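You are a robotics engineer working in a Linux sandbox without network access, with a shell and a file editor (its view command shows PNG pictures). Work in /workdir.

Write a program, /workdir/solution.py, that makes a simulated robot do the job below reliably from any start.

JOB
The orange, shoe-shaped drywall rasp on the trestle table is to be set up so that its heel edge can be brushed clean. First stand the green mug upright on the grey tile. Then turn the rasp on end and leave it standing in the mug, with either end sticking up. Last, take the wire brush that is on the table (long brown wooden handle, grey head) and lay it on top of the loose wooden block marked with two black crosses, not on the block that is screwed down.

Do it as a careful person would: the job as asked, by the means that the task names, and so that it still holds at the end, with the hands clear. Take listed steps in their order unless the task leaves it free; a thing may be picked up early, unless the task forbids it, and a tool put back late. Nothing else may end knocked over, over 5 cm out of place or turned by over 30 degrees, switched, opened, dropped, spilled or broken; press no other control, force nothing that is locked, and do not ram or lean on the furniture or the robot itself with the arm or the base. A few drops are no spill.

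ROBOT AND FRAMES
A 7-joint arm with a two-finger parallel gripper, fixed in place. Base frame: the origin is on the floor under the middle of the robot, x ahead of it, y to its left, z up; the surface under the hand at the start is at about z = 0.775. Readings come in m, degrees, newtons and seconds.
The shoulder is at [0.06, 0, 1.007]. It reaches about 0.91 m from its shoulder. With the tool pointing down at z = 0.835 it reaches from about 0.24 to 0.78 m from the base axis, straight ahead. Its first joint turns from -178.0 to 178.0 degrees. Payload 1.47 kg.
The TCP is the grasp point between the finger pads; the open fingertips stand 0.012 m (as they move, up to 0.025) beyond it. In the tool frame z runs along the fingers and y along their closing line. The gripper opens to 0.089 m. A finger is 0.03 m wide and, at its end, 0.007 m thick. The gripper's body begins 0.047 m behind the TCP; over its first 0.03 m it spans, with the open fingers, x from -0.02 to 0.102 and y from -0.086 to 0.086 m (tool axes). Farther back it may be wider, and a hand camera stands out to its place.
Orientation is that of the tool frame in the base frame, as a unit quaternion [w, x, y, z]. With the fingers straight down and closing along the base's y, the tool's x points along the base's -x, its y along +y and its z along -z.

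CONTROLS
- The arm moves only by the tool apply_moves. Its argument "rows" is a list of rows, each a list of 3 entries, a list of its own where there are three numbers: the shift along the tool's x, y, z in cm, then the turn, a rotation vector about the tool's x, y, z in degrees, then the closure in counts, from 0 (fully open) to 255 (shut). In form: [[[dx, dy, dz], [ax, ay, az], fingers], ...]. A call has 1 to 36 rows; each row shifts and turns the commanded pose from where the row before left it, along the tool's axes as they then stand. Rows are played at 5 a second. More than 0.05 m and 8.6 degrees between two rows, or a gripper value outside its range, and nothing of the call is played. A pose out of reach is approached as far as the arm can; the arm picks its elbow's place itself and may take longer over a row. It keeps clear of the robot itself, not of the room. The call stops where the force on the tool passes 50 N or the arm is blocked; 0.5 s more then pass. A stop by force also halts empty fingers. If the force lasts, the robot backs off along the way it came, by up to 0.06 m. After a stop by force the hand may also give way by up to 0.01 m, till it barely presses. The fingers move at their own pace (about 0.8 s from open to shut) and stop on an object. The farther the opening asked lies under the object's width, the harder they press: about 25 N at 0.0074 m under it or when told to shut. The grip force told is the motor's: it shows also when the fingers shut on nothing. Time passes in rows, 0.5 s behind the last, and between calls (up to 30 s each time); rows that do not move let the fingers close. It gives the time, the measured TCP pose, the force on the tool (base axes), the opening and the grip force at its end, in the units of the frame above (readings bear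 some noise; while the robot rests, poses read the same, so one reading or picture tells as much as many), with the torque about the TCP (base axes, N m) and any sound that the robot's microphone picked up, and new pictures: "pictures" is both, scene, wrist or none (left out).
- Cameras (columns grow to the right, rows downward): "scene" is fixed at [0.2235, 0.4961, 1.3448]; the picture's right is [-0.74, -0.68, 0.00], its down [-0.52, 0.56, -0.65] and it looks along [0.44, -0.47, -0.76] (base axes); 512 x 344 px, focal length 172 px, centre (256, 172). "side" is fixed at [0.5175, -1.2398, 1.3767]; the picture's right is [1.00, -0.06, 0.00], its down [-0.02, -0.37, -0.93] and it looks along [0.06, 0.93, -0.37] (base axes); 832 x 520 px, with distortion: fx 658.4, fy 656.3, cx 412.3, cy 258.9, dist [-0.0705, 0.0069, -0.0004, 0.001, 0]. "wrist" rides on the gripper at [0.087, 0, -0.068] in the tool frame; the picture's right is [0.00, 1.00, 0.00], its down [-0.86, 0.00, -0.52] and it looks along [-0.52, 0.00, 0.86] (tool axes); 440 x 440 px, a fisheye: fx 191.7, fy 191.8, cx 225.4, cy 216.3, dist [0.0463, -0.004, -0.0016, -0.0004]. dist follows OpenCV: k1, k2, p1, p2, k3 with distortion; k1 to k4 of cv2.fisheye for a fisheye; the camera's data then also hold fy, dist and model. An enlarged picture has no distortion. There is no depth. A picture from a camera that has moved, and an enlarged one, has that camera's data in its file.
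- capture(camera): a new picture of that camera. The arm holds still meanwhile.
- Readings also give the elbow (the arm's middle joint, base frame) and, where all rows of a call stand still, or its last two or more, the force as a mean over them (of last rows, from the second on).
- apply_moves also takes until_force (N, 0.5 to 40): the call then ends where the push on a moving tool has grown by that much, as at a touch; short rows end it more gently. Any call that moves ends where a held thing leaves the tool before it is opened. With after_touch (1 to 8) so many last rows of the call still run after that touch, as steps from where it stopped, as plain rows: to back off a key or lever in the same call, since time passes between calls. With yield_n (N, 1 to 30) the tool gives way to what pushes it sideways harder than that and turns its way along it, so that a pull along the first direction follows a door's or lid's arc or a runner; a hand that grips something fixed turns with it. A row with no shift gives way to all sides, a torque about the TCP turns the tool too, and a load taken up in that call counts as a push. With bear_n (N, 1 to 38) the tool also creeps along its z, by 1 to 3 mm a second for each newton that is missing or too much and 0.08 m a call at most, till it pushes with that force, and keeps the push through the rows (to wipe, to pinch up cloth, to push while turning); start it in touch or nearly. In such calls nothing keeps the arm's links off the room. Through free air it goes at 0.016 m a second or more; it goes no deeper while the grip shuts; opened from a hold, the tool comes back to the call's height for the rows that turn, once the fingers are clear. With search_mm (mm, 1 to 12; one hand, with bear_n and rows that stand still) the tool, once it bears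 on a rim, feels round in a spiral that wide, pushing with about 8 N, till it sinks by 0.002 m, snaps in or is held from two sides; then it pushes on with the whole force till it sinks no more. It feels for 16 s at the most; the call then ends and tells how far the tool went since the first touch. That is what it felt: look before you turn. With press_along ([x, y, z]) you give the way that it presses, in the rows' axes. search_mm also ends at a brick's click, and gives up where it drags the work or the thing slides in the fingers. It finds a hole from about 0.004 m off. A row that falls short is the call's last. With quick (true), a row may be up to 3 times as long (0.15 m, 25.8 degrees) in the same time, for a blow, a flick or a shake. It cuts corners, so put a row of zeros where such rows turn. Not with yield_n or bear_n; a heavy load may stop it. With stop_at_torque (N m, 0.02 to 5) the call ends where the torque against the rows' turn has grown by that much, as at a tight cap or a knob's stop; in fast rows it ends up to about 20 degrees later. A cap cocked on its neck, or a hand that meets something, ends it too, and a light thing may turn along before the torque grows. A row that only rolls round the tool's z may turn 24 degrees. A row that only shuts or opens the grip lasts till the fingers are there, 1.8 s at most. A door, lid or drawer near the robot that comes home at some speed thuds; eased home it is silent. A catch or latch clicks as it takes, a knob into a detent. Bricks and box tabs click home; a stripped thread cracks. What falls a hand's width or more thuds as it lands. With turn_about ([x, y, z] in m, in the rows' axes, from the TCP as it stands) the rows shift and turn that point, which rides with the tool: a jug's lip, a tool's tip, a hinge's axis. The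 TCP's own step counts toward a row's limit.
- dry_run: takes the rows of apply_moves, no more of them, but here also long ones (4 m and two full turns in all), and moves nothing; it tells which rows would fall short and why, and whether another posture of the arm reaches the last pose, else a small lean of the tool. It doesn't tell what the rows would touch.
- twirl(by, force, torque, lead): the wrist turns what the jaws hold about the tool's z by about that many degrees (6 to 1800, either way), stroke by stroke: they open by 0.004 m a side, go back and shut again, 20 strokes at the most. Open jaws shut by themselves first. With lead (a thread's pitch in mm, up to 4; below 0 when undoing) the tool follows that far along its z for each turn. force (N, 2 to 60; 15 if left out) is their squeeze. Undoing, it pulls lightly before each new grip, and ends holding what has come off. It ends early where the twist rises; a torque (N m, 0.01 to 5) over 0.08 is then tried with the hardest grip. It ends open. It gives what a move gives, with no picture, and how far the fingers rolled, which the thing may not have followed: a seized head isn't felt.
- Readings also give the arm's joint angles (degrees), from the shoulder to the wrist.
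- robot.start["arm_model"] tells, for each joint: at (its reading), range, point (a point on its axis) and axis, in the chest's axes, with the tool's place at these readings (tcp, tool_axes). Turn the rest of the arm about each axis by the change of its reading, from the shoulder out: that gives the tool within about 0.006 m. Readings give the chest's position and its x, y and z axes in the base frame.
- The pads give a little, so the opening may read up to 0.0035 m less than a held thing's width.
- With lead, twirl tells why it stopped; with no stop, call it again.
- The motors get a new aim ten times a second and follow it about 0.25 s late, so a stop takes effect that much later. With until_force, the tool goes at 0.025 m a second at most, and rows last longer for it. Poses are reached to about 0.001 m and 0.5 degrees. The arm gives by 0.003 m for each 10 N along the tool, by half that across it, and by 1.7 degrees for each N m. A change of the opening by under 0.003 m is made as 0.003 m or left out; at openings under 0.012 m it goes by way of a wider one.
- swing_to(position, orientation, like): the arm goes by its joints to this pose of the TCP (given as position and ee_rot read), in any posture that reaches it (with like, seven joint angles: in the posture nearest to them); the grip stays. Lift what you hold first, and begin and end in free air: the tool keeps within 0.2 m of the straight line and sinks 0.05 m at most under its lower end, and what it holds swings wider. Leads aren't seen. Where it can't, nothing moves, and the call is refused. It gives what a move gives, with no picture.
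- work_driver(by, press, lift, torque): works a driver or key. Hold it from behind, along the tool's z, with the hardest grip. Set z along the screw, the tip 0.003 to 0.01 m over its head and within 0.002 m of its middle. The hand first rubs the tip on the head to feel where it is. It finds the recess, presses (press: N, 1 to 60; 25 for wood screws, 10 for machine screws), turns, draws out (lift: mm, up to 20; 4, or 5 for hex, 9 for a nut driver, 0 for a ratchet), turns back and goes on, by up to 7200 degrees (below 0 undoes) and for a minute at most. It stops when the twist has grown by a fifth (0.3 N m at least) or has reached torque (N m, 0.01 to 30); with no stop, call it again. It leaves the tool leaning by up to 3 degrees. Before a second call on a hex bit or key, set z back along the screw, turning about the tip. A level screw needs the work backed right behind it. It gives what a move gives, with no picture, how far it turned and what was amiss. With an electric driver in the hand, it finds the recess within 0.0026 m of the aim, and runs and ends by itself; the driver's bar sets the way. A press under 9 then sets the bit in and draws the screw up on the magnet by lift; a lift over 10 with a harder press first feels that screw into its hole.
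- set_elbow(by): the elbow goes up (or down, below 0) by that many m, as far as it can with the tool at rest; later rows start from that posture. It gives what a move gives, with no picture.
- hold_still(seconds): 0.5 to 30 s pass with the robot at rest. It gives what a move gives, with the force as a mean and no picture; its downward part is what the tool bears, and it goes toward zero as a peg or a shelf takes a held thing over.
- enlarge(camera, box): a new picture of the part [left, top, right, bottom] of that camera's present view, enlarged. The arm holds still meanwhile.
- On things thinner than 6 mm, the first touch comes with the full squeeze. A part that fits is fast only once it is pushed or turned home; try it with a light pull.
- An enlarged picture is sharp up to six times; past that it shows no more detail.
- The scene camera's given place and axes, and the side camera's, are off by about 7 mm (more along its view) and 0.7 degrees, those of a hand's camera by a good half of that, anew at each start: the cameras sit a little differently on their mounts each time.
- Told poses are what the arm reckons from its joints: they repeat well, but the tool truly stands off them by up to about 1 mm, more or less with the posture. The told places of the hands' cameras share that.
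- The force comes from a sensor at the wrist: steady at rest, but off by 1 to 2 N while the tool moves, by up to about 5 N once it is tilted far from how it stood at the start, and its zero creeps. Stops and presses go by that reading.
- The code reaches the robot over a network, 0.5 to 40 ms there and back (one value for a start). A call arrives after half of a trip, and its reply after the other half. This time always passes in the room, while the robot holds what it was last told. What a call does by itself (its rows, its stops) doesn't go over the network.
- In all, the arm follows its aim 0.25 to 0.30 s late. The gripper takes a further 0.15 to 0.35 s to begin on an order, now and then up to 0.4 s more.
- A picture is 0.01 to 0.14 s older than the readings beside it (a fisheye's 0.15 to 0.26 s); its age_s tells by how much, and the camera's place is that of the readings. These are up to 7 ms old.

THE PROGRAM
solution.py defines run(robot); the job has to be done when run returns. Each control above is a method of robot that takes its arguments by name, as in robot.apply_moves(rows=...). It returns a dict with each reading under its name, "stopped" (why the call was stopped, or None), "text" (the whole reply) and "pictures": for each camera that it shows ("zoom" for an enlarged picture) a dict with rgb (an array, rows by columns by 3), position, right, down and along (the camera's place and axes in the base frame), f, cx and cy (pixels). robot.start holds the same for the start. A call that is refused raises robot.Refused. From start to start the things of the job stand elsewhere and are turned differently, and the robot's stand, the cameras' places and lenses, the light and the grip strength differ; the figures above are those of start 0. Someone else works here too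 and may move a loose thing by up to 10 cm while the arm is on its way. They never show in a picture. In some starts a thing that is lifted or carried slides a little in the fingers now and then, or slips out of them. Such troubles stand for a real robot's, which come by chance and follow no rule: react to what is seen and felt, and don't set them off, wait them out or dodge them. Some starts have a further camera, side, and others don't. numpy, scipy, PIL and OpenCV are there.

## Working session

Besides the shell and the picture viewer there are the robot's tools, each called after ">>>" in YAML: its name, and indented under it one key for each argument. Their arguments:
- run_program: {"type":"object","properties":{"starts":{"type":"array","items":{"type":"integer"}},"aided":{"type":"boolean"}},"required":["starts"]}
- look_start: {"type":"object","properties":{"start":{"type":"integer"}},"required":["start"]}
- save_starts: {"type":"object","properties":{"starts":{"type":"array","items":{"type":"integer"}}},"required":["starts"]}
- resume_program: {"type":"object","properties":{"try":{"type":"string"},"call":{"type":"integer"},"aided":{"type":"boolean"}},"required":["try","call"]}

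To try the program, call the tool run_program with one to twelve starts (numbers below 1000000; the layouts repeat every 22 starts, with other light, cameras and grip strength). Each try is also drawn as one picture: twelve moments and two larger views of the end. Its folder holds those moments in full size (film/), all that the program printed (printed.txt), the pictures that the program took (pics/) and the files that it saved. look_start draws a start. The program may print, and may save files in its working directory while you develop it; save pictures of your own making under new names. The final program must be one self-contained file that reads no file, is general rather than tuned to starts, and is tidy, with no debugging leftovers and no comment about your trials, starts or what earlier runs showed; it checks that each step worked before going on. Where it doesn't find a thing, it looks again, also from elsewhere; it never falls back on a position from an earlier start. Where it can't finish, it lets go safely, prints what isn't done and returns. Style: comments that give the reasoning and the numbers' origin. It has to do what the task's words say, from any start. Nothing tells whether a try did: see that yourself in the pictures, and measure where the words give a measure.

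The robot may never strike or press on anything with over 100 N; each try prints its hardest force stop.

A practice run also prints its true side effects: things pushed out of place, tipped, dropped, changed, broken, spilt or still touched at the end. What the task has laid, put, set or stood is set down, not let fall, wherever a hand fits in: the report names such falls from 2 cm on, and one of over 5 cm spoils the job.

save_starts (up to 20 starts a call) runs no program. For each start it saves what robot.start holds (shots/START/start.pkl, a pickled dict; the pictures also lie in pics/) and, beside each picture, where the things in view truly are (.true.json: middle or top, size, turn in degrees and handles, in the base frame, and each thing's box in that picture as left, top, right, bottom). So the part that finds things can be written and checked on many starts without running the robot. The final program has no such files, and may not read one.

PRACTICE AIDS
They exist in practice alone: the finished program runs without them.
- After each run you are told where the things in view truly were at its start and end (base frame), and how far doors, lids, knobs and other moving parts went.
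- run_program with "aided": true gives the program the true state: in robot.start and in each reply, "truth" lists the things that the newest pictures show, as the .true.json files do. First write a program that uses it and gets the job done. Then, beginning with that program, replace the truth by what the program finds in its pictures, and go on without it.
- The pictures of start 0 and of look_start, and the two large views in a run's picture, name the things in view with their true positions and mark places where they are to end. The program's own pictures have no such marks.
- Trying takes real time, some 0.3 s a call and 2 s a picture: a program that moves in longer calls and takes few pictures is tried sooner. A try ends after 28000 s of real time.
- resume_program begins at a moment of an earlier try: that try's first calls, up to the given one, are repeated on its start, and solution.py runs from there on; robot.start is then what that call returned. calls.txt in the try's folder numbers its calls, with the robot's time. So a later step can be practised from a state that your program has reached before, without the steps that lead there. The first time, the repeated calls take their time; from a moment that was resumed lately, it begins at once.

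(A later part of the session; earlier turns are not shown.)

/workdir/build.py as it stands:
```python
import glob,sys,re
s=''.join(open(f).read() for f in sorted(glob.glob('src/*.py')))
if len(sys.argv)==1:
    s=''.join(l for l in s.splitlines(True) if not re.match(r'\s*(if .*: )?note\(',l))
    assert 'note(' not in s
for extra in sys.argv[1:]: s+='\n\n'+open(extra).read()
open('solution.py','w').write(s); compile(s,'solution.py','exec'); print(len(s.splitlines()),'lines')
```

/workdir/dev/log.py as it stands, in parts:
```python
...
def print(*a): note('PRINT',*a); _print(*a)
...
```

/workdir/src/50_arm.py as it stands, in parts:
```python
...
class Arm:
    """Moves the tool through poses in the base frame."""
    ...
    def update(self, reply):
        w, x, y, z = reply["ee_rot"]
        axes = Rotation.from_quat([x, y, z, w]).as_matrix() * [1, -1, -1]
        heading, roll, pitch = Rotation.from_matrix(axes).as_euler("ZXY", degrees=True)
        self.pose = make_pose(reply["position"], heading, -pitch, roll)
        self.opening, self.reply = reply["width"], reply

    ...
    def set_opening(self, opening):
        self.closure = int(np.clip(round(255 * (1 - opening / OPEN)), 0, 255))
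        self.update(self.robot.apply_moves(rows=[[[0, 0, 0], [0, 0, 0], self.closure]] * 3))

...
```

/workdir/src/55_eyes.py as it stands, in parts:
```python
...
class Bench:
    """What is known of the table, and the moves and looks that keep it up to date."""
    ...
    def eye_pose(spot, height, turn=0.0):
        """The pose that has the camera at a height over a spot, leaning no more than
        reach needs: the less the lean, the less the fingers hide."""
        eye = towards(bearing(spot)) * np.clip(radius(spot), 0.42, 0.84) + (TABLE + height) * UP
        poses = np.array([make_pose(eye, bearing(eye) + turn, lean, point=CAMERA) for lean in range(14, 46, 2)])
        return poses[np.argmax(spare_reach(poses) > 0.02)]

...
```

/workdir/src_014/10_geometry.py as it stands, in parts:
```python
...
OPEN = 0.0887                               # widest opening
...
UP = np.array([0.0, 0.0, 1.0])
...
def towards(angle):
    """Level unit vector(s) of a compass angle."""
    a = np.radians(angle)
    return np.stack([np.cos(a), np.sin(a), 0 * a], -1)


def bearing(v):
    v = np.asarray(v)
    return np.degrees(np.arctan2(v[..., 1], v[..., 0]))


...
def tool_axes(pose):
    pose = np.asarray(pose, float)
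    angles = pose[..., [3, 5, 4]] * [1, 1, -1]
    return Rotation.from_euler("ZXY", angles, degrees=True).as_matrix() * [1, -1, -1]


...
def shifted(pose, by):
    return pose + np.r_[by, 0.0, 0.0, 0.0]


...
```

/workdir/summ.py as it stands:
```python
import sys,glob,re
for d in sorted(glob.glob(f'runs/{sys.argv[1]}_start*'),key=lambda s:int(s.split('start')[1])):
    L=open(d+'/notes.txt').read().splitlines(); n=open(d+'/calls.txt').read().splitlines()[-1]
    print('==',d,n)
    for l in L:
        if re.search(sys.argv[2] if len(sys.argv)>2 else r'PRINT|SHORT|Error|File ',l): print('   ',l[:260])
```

```bash
cd /workdir && python3 summ.py 022 'PRINT|SHORT|propped|grip|touch|STOP.*left|LOWELBOW' | sed -E "s/\{'stopped.*'width'/w/; s/'finger_force.*'joint angles'/J/" | cut -c1-175 | grep -v "Trying again: tipped" | awk '/LOWELBOW/{n++; if(n%6!=1) next} {print}' | head -120; grep -c straighten runs/022_*/notes.txt
```

```text
== runs/022_start52 228 412.8 s capture
    [c82 v31] grip 0.0780 w: 0.0788, J: [52.7, -0.4, -14.4, 143.3, 16.0, 24.4, -40.5]}
    [c88 v32] touch True [0.0002, -0.0, 0.0004, -0.4153, -0.0155, 0.0732] {'stopped': "stopped in row 7: the force on the tool changed by as much as was asked; the commanded p
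    [c101 v36] grip 0.0419 w: 0.0387, J: [58.0, 54.5, -13.7, 74.5, 8.2, 22.8, 9.2]}
    [c104 v36] PRINT tipping rasp [0.4543, 0.1228, 0.8967, -90.2281, -88.9689, 0.1166]
    [c126 v43] spot rasp F([466.9, 114.5, 820.9] rv[-130.1, 109.8, 16.0]) propped ERR [1.9, -4.5] 1.7 tilt 175
    [c133 v45] grip 0.0419 w: 0.0416, J: [42.4, 16.8, -48.0, 131.9, 51.7, 58.2, -140.9]}
    [c139 v46] touch True [-0.0002, 0.0002, 0.0058, 0.2448, 0.1378, -0.2578] {'stopped': "stopped in row 3: the force on the tool changed by as much as was asked; the commande
    [c183 v64] grip 0.0220 w: 0.022, J: [9.4, 0.5, -30.3, 149.5, 54.7, 40.9, -130.5]}
    [c186 v64] PRINT tipping brush [0.4648, -0.065, 0.9097, 90.1121, -88.7398, -0.2304]
    [c191 v64] PRINT Trying again: the arm stopped on its way: stopped in row 9: the held thing left the tool; the commanded pose is now the measured one.
    [c204 v70] spot brush F([441.6, -48.3, 775.0] rv[0.0, 0.0, 74.5]) propped ERR [2.6, -1.3] 0.5 tilt 0
    [c211 v72] grip 0.0220 w: 0.022, J: [33.5, 8.7, -53.3, 142.4, 54.7, 50.6, -136.6]}
    [c217 v73] touch True [-0.0002, -0.0002, 0.0002, -0.2997, 0.2486, 0.1381] {'stopped': "stopped in row 8: the force on the tool changed by as much as was asked; the command
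== runs/022_start57 252 441.4 s capture
    [c96 v36] grip 0.0780 w: 0.0792, J: [-11.7, -20.6, -20.8, 163.4, -14.8, 21.4, 5.7]}
    [c99 v36] PRINT Trying again: the mug slipped out of the fingers.
    [c117 v43] grip 0.0780 w: 0.0792, J: [1.8, -6.9, -14.5, 151.2, -3.6, 20.7, 0.8]}
    [c123 v44] touch True [0.0001, -0.0003, 0.0019, 0.0416, -0.0923, -0.0122] {'stopped': "stopped in row 6: the force on the tool changed by as much as was asked; the command
    [c136 v48] grip 0.0419 w: 0.0389, J: [18.9, 50.5, -20.1, 82.2, -4.2, 24.1, 38.9]}
    [c138 v48] PRINT Trying again: the rasp slipped out of the fingers.
    [c153 v55] spot rasp F([801.5, -21.2, 775.0] rv[0.0, 0.0, 140.0]) propped ERR [-0.5, -0.2] -1.0 tilt 0
    [c160 v57] grip 0.0419 w: 0.0389, J: [28.6, 53.3, -35.2, 79.1, 19.5, 40.7, 36.1]}
    [c166 v58] touch True [0.0008, -0.0001, 0.0001, 0.0, -0.1465, 0.0] {'stopped': "stopped in row 7: the force on the tool changed by as much as was asked; the commanded pose
    [c210 v76] grip 0.0220 w: 0.0221, J: [-93.0, 0.0, 29.0, 152.6, -100.7, 23.6, 133.8]}
    [c213 v76] PRINT tipping brush [0.2835, -0.3767, 0.9029, -134.9979, -90.842, 0.0856]
    [c230 v82] spot brush F([364.7, -411.2, 787.4] rv[19.2, -125.3, -110.9]) propped ERR [7.7, -11.2] 0.5 tilt 97
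    [c237 v84] grip 0.0281 w: 0.026, J: [-71.0, 20.4, 1.8, 124.2, 55.4, 48.7, -129.5]}
    [c243 v85] touch True [-0.0003, -0.0006, -0.0004, 0.1308, 0.1937, 0.1218] {'stopped': "stopped in row 7: the force on the tool changed by as much as was asked; the command
== runs/022_start64 366 701.9 s capture
    [c89 v33] grip 0.0780 w: 0.0792, J: [3.2, -15.6, 27.5, 158.1, 22.1, 22.1, -23.3]}
    [c95 v34] touch True [0.0002, 0.0001, 0.0033, -0.0, 0.0, 0.0] {'stopped': "stopped in row 6: the force on the tool changed by as much as was asked; the commanded pose now 
    [c108 v38] grip 0.0419 w: 0.0383, J: [24.7, 48.6, 27.1, 89.0, -47.4, 21.1, 32.5]}
    [c110 v38] PRINT Trying again: the rasp slipped out of the fingers.
    [c127 v45] spot rasp F([564.3, 529.8, 775.0] rv[0.0, 0.0, 47.7]) propped ERR [0.3, -0.2] -0.3 tilt 0
    [c134 v47] grip 0.0419 w: 0.0389, J: [41.7, 39.7, 5.1, 94.7, -4.5, 25.8, 0.9]}
    [c140 v48] touch True [0.0005, -0.0006, -0.0019, -0.0357, -0.4038, -0.0717] {'stopped': "stopped in row 7: the force on the tool changed by as much as was asked; the comma
    [c182 v66] grip 0.0220 w: 0.0221, J: [59.1, -34.1, -100.2, 160.6, 13.7, -14.6, -66.5]}
    [c185 v66] PRINT tipping brush [0.4666, -0.0656, 0.8977, 90.23, -89.1976, 0.113]
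    [c205 v72] spot brush F([477.4, -132.8, 799.0] rv[-127.6, -121.9, -5.6]) propped ERR [0.4, -5.8] 0.4 tilt 180
    [c213 v74] PRINT Trying again: the brush is not between the fingers.
    [c228 v80] spot brush F([478.1, -121.7, 799.0] rv[120.4, -128.7, 5.3]) propped ERR [1.1, 5.3] 179.2 tilt 180
    [c232 v81] PRINT Trying again: the brush is no longer where it was.
    [c245 v87] spot brush F([478.1, -122.0, 799.0] rv[120.6, -128.6, 5.3]) propped ERR [1.1, 5.0] 179.4 tilt 180
    [c251 v88] PRINT Trying again: the brush is no longer where it was.
    [c264 v94] spot brush F([478.1, -121.8, 799.0] rv[120.6, -128.6, 5.3]) propped ERR [1.1, 5.2] 179.4 tilt 180
    [c268 v95] PRINT Trying again: the brush is no longer where it was.
    [c283 v101] spot brush F([478.1, -122.1, 799.0] rv[120.3, -128.9, 5.3]) propped ERR [1.1, 4.9] 179.1 tilt 180
    [c287 v102] PRINT Trying again: the brush is no longer where it was.
    [c300 v108] spot brush F([478.1, -121.9, 799.0] rv[120.4, -128.7, 5.3]) propped ERR [1.1, 5.1] 179.2 tilt 180
    [c304 v109] PRINT Trying again: the brush is no longer where it was.
    [c319 v115] spot brush F([478.1, -122.7, 799.0] rv[120.4, -128.7, 5.3]) propped ERR [1.1, 4.3] 179.2 tilt 180
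    [c327 v117] PRINT Trying again: the brush is not between the fingers.
    [c342 v123] spot brush F([478.4, -121.6, 799.0] rv[120.4, -128.7, 5.3]) propped ERR [1.4, 5.4] 179.2 tilt 180
    [c349 v125] grip 0.0220 w: 0.0221, J: [-44.5, 14.4, 44.8, 133.5, -55.6, 54.3, 134.2]}
    [c355 v126] touch True [-0.0003, 0.0006, -0.0005, 0.1099, 0.026, -0.0198] {'stopped': "stopped in row 7: the force on the tool changed by as much as was asked; the command
== runs/022_start70 252 413.2 s apply_moves
    [c88 v34] grip 0.0780 w: 0.0792, J: [-23.4, -11.4, -3.7, 155.7, -14.6, 21.9, 29.5]}
    [c94 v35] touch True [0.0007, -0.0001, -0.0002, 0.1736, -0.1413, -0.0938] {'stopped': "stopped in row 7: the force on the tool changed by as much as was asked; the command
    [c107 v39] grip 0.0414 w: 0.0403, J: [4.4, 68.9, -9.2, 46.3, -7.3, 35.8, 52.3]}
    [c110 v39] PRINT tipping rasp [0.4074, -0.2345, 0.8959, -135.1034, -89.0524, -0.0408]
    [c132 v46] spot rasp F([415.2, -224.8, 820.9] rv[153.8, 78.4, -18.9]) propped ERR [5.2, 5.2] 0.0 tilt 166
    [c139 v48] grip 0.0419 w: 0.0415, J: [56.4, -31.5, -106.8, 133.7, -2.0, 44.6, -103.1]}
    [c145 v49] touch True [0.0008, -0.0006, -0.0035, 0.0311, -0.2905, -0.1358] {'stopped': "stopped in row 8: the force on the tool changed by as much as was asked; the comman
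    [c148 v49] SHORT [0.0806, -0.0655, -0.0806, 73.0234, -45.8691, -0.067] w: 0.0696, J: [175.1, -68.2, -89.9, 50.1, -99.5, 125.0,
    [c189 v67] grip 0.0220 w: 0.022, J: [-123.7, 34.0, 49.5, 148.9, 25.0, -44.2, -37.1]}
    [c192 v67] LOWELBOW [0.0061, -0.2899, 0.9712] [-110.7, 96.2, 84.8, 59.8, 175.3, -95.1, -97.6] [0.2841, -0.3736, 0.9266]
    [c192 v67] SHORT [0.0012, 0.0018, 0.0301, -0.1805, 0.2166, -0.2387] w: 0.022, J: [-110.7, 96.2, 84.8, 59.8, 175.3, -95.1, -
    [c192 v67] PRINT tipping brush [0.2841, -0.3736, 0.9266, -135.1805, -88.7834, -0.2387]
    [c197 v67] SHORT [0.0818, -0.008, -0.0607, -73.4355, -100.9131, 0.0229] w: 0.0107, J: [-112.1, 90.3, 93.6, 63.1, 175.3, -94.6
    [c197 v67] SHORT swing refused [0.3218, -0.4237, 1.068, -52.7858, 14.0, 0.0]
    [c198 v67] LOWELBOW [-0.0012, -0.2912, 1.009] [-112.0, 90.3, 93.6, 63.1, 175.2, -94.7, -87.1] [0.2831, -0.3714, 1.0073]
    [c198 v67] SHORT [-0.2242, 0.2188, 0.0139, -85.1692, -104.8404, -0.0076] w: 0.0107, J: [-112.0, 90.3, 93.6, 63.1, 175.2, -94.
    [c199 v67] SHORT [0.0832, -0.0068, -0.0603, -73.3779, -100.6267, 0.0836] w: 0.0107, J: [-112.4, 90.2, 93.6, 63.7, 175.1, -94
    [c199 v67] SHORT swing refused [0.3225, -0.4231, 1.068, -52.6835, 14.0, 0.0]
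    [c200 v67] SHORT [-0.2259, 0.2197, 0.0145, -85.2428, -104.2975, 0.0309] w: 0.0107, J: [-112.6, 90.0, 93.6, 63.9, 175.0, -94.4
    [c200 v67] PRINT Trying again: the arm stopped on its way: out of reach.
    [c201 v67] SHORT [0.084, -0.0074, -0.0602, -73.165, -100.3277, -0.0414] w: 0.0107, J: [-112.6, 90.0, 93.6, 63.8, 175.0, -94.5
    [c201 v67] SHORT swing refused [0.3218, -0.4237, 1.068, -52.7828, 14.0, 0.0]
    [c202 v67] SHORT [-0.2266, 0.2203, 0.0145, -84.8033, -103.9048, 0.1143] w: 0.0107, J: [-112.4, 89.7, 93.6, 63.7, 174.8, -94.8
    [c203 v67] SHORT [0.0837, -0.0065, -0.0601, -72.6488, -99.786, -0.0206] w: 0.0107, J: [-112.4, 89.7, 93.6, 63.7, 174.8, -94.
    [c203 v67] SHORT swing refused [0.3216, -0.4238, 1.068, -52.8068, 14.0, 0.0]
    [c204 v67] LOWELBOW [-0.0049, -0.2902, 1.0132] [-112.7, 89.5, 93.5, 64.0, 174.6, -94.8, -87.0] [0.2796, -0.3694, 1.0083]
    [c204 v67] SHORT [-0.2277, 0.2208, 0.0149, -84.8819, -103.4247, 0.0025] w: 0.0107, J: [-112.7, 89.5, 93.5, 64.0, 174.6, -94.8, 
    [c204 v67] PRINT Trying again: the arm stopped on its way: out of reach.
    [c205 v67] SHORT [0.0844, -0.0063, -0.0595, -72.4436, -99.3472, -0.0303] w: 0.0107, J: [-112.7, 89.3, 93.5, 64.0, 174.6, -94
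    [c205 v67] SHORT swing refused [0.3211, -0.4242, 1.068, -52.8778, 14.0, 0.0]
    [c206 v67] SHORT [-0.2281, 0.2218, 0.0151, -84.9456, -102.9678, 0.2526] w: 0.0107, J: [-113.0, 89.2, 93.6, 64.6, 174.4, -94.
    [c207 v67] SHORT [0.0844, -0.0058, -0.0595, -72.4554, -99.0391, 0.2829] w: 0.0107, J: [-113.0, 89.2, 93.6, 64.6, 174.4, -94.5
    [c207 v67] SHORT swing refused [0.3214, -0.424, 1.068, -52.8425, 14.0, 0.0]
    [c208 v67] SHORT [-0.2287, 0.2211, 0.0152, -84.8399, -102.7105, 0.228] w: 0.0107, J: [-113.0, 89.0, 93.6, 64.4, 174.3, -94.7
    [c208 v67] PRINT Trying again: the arm stopped on its way: out of reach.
    [c209 v67] SHORT [0.0839, -0.0045, -0.0589, -72.2406, -98.3492, 0.251] w: 0.0107, J: [-113.3, 88.9, 93.6, 64.9, 174.2, -94.5,
    [c209 v67] SHORT swing refused [0.3205, -0.4246, 1.068, -52.9542, 14.0, 0.0]
    [c210 v67] LOWELBOW [-0.0069, -0.29, 1.0159] [-113.2, 88.8, 93.6, 64.7, 174.0, -94.9, -87.1] [0.2767, -0.3683, 1.0087]
    [c210 v67] SHORT [-0.2306, 0.2219, 0.0153, -84.6512, -102.2104, 0.3594] w: 0.0107, J: [-113.2, 88.8, 93.6, 64.7, 174.0, -94.9
    [c211 v67] SHORT [0.0833, -0.0046, -0.0592, -71.9082, -98.0284, 0.3746] w: 0.0107, J: [-113.4, 88.7, 93.6, 64.8, 173.9, -94.
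    [c211 v67] SHORT swing refused [0.3196, -0.4254, 1.068, -53.0828, 14.0, 0.0]
    [c212 v67] SHORT [-0.2317, 0.222, 0.0158, -84.6218, -101.6217, 0.2852] w: 0.0107, J: [-113.3, 88.4, 93.5, 64.7, 173.8, -95.0
    [c212 v67] PRINT Trying again: the arm stopped on its way: out of reach.
    [c213 v67] SHORT [0.0845, -0.0035, -0.0586, -71.594, -97.4094, 0.3708] w: 0.0107, J: [-113.6, 88.4, 93.6, 65.2, 173.7, -94.8, -
    [c213 v67] SHORT swing refused [0.3188, -0.4259, 1.068, -53.1849, 14.0, 0.0]
    [c214 v67] SHORT [-0.232, 0.223, 0.0163, -84.6195, -101.2605, 0.3075] w: 0.0107, J: [-113.7, 87.1, 91.6, 65.3, 175.3, -94.6, 
    [c215 v67] SHORT [0.0847, -0.0031, -0.0583, -71.5412, -96.9215, 0.6907] w: 0.0107, J: [-114.0, 87.0, 91.8, 65.8, 175.1, -94.4
    [c215 v67] SHORT swing refused [0.3191, -0.4257, 1.068, -53.1401, 14.0, 0.0]
    [c216 v67] SHORT [-0.2335, 0.2232, 0.0166, -84.6013, -100.6239, 0.564] w: 0.0107, J: [-114.0, 86.9, 91.7, 65.6, 175.0, -94.5,
    [c216 v67] PRINT Trying again: the arm stopped on its way: out of reach.
    [c217 v67] SHORT [0.0847, -0.002, -0.0578, -71.1984, -96.3023, 0.6853] w: 0.0107, J: [-114.3, 86.7, 91.8, 66.1, 174.8, -94.5,
    [c217 v67] SHORT swing refused [0.3181, -0.4264, 1.068, -53.2753, 14.0, 0.0]
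    [c218 v67] SHORT [-0.234, 0.2243, 0.0168, -84.5185, -100.2331, 0.6552] w: 0.0107, J: [-114.3, 86.7, 91.7, 66.0, 174.8, -94.5,
    [c219 v67] SHORT [0.084, -0.0023, -0.0578, -71.3, -95.9379, 0.7178] w: 0.0107, J: [-114.5, 86.5, 91.7, 66.3, 174.7, -94.5, -8
    [c219 v67] SHORT swing refused [0.3184, -0.4263, 1.068, -53.243, 14.0, 0.0]
    [c220 v67] SHORT [-0.2353, 0.2248, 0.017, -84.6672, -99.7202, 0.6248] w: 0.0107, J: [-114.5, 86.3, 91.7, 66.4, 174.6, -94.4, 
    [c220 v67] PRINT Trying again: the arm stopped on its way: out of reach.
    [c221 v67] SHORT [0.0847, -0.0023, -0.0575, -70.5949, -95.2801, 0.5744] w: 0.0107, J: [-114.3, 86.1, 91.7, 66.0, 174.4, -95.
    [c221 v67] SHORT swing refused [0.3177, -0.4268, 1.068, -53.3364, 14.0, 0.0]
    [c222 v67] SHORT [-0.2364, 0.2251, 0.0173, -84.0751, -98.9237, 0.7731] w: 0.0107, J: [-114.3, 85.9, 91.7, 66.1, 174.2, -95.
    [c223 v67] SHORT [0.0843, -0.0008, -0.0572, -70.4211, -94.8258, 1.0018] w: 0.0107, J: [-114.6, 85.9, 91.8, 66.4, 174.1, -94.9
    [c223 v67] SHORT swing refused [0.317, -0.4273, 1.068, -53.425, 14.0, 0.0]
    [c224 v67] SHORT [-0.2376, 0.2255, 0.0176, -84.1346, -98.6774, 0.9379] w: 0.0107, J: [-114.6, 85.7, 91.8, 66.4, 174.0, -94.9,
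runs/022_start52/notes.txt:3
runs/022_start57/notes.txt:2
runs/022_start64/notes.txt:8
runs/022_start70/notes.txt:30
```

```bash
cd /workdir && cat > dev/t_swing.py <<'EOF'
def run(robot):
    arm=Arm(robot); print(arm.pose.round(2),arm.reply['joint angles'])
    arm.set_opening(OPEN)
    b=float(bearing(arm.pose))
    def go(tag,pose,like):
        x,y,z,w=Rotation.from_matrix(tool_axes(pose)).as_quat()
        try:
            arm.update(robot.swing_to(position=pose[:3].tolist(),orientation=[w,x,y,z],**({'like':like} if like else {}))); print(tag,'OK',arm.reply['joint angles']); return True
        except robot.Refused as e: print(tag,'refused',str(e)[:300])
    plain=[b,0,0,110,0,40,0]
    P=Bench.eye_pose(0.6*towards(b),0.38)
    go('plain',P,plain) or go('any',P,None) or go('higher',shifted(P,0.15*UP),plain) or go('higher any',shifted(P,0.15*UP),None) or go('same axes',shifted(arm.pose,0.15*UP),None)
    go('plain again',P,plain)
EOF
python3 build.py dev/log.py dev/t_swing.py; grep -h "swing refused" runs/0{10,13,14,21}_*/notes.txt | wc -l
```

```text
1628 lines
3
```

>>> resume_program:
  try: "022_start70"
  call: 198

```text
start 70: the program ran to its end; ended at 366 s after 3 calls; force stops 0; side effects: none; picture: runs/023_start70/film.png
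truly, at the start (base frame, m): mug middle [0.409, -0.197, 0.822], turned -79.0 degrees; floor tile middle [0.716, 0.071, 0.779], turned -17.0 degrees; drywall rasp middle [0.898, -0.035, 0.798], turned -40.0 degrees; wire brush middle [0.139, -0.491, 0.788], turned -80.0 degrees; marked block middle [0.582, -0.681, 0.794], turned -37.0 degrees; carpenter pencil middle [0.417, -0.417, 0.779], turned 45.0 degrees; battery pack middle [0.357, -0.597, 0.861], turned -135.0 degrees; pack six release button middle [0.317, -0.638, 0.86], turned to -0.0 degrees (shut 0.0, open 12.0); table charger switch middle [0.288, -0.641, 0.837], turned to -0.0 degrees (shut 0.0, open 52.0)
truly, at the end (base frame, m): mug middle [0.724, 0.068, 0.831], turned -29.0 degrees; floor tile middle [0.716, 0.071, 0.779], turned -17.0 degrees; drywall rasp middle [0.711, 0.069, 0.857], turned 112.0 degrees; wire brush middle [0.398, -0.456, 0.795], turned 110.0 degrees; marked block middle [0.582, -0.681, 0.794], turned -37.0 degrees; battery pack middle [0.357, -0.597, 0.861], turned -135.0 degrees; pack six release button middle [0.317, -0.638, 0.86], turned to -0.0 degrees (shut 0.0, open 12.0); carpenter pencil middle [0.417, -0.417, 0.779], turned 45.0 degrees; table charger switch middle [0.288, -0.641, 0.837], turned to -0.0 degrees (shut 0.0, open 52.0); table charger middle [0.333, -0.615, 0.803], turned -135.0 degrees; chalk line reel middle [0.508, -0.515, 0.792], turned 15.0 degrees; screw gun middle [0.588, -0.389, 0.809], turned 30.0 degrees; screw gun direction switch middle [0.584, -0.374, 0.812], slid to 0.0 (shut 0.0, open 0.008); screw gun trigger middle [0.607, -0.389, 0.809], slid to -0.0 (shut 0.0, open 0.008); battery pack middle [0.643, -0.493, 0.812], turned 30.0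 degrees; screw gun chuck middle [0.644, -0.295, 0.807], turned to -0.0 degrees (shut 0.0, open 360.0)
truly, parts that move: pack six release button turns from 0 (shut) to 12 (open) degrees: -0 at the start, -0 to -0 on the way, -0 at the end; table charger switch turns from 0 (shut) to 52 (open) degrees: -0 at the start, -0 to -0 on the way, -0 at the end; screw gun direction switch slides from 0 (shut) to 8 (open) mm: 0 at the start, 0 to 0 on the way, 0 at the end; screw gun trigger slides from 0 (shut) to 8 (open) mm: -0 at the start, -0 to -0 on the way, -0 at the end; screw gun chuck turns from 0 (shut) to 360 (open) degrees: -0 at the start, -0 to -0 on the way, -0 at the end; first cleat screw slides from 0 (shut) to 10 (open) mm: 0 at the start, 0 to 0 on the way, 0 at the end; second cleat screw slides from 0 (shut) to 10 (open) mm: 0 at the start, 0 to 0 on the way, 0 at the end; pack five release button turns from 0 (shut) to 12 (open) degrees: -0 at the start, -0 to -0 on the way, -0 at the end
[ 2.8000e-01 -3.7000e-01  1.0100e+00 -1.3449e+02 -8.6840e+01 -1.0000e-02] [-112.0, 90.3, 93.6, 63.1, 175.2, -94.7, -87.1]
plain OK [-60.0, -7.5, 1.0, 112.7, 2.1, 61.0, -7.1]
plain again OK [-60.0, -7.4, 1.0, 112.6, 2.1, 61.0, -7.1]
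```

```bash
cd /workdir && python3 build.py dev/log.py
```

```text
1613 lines
```

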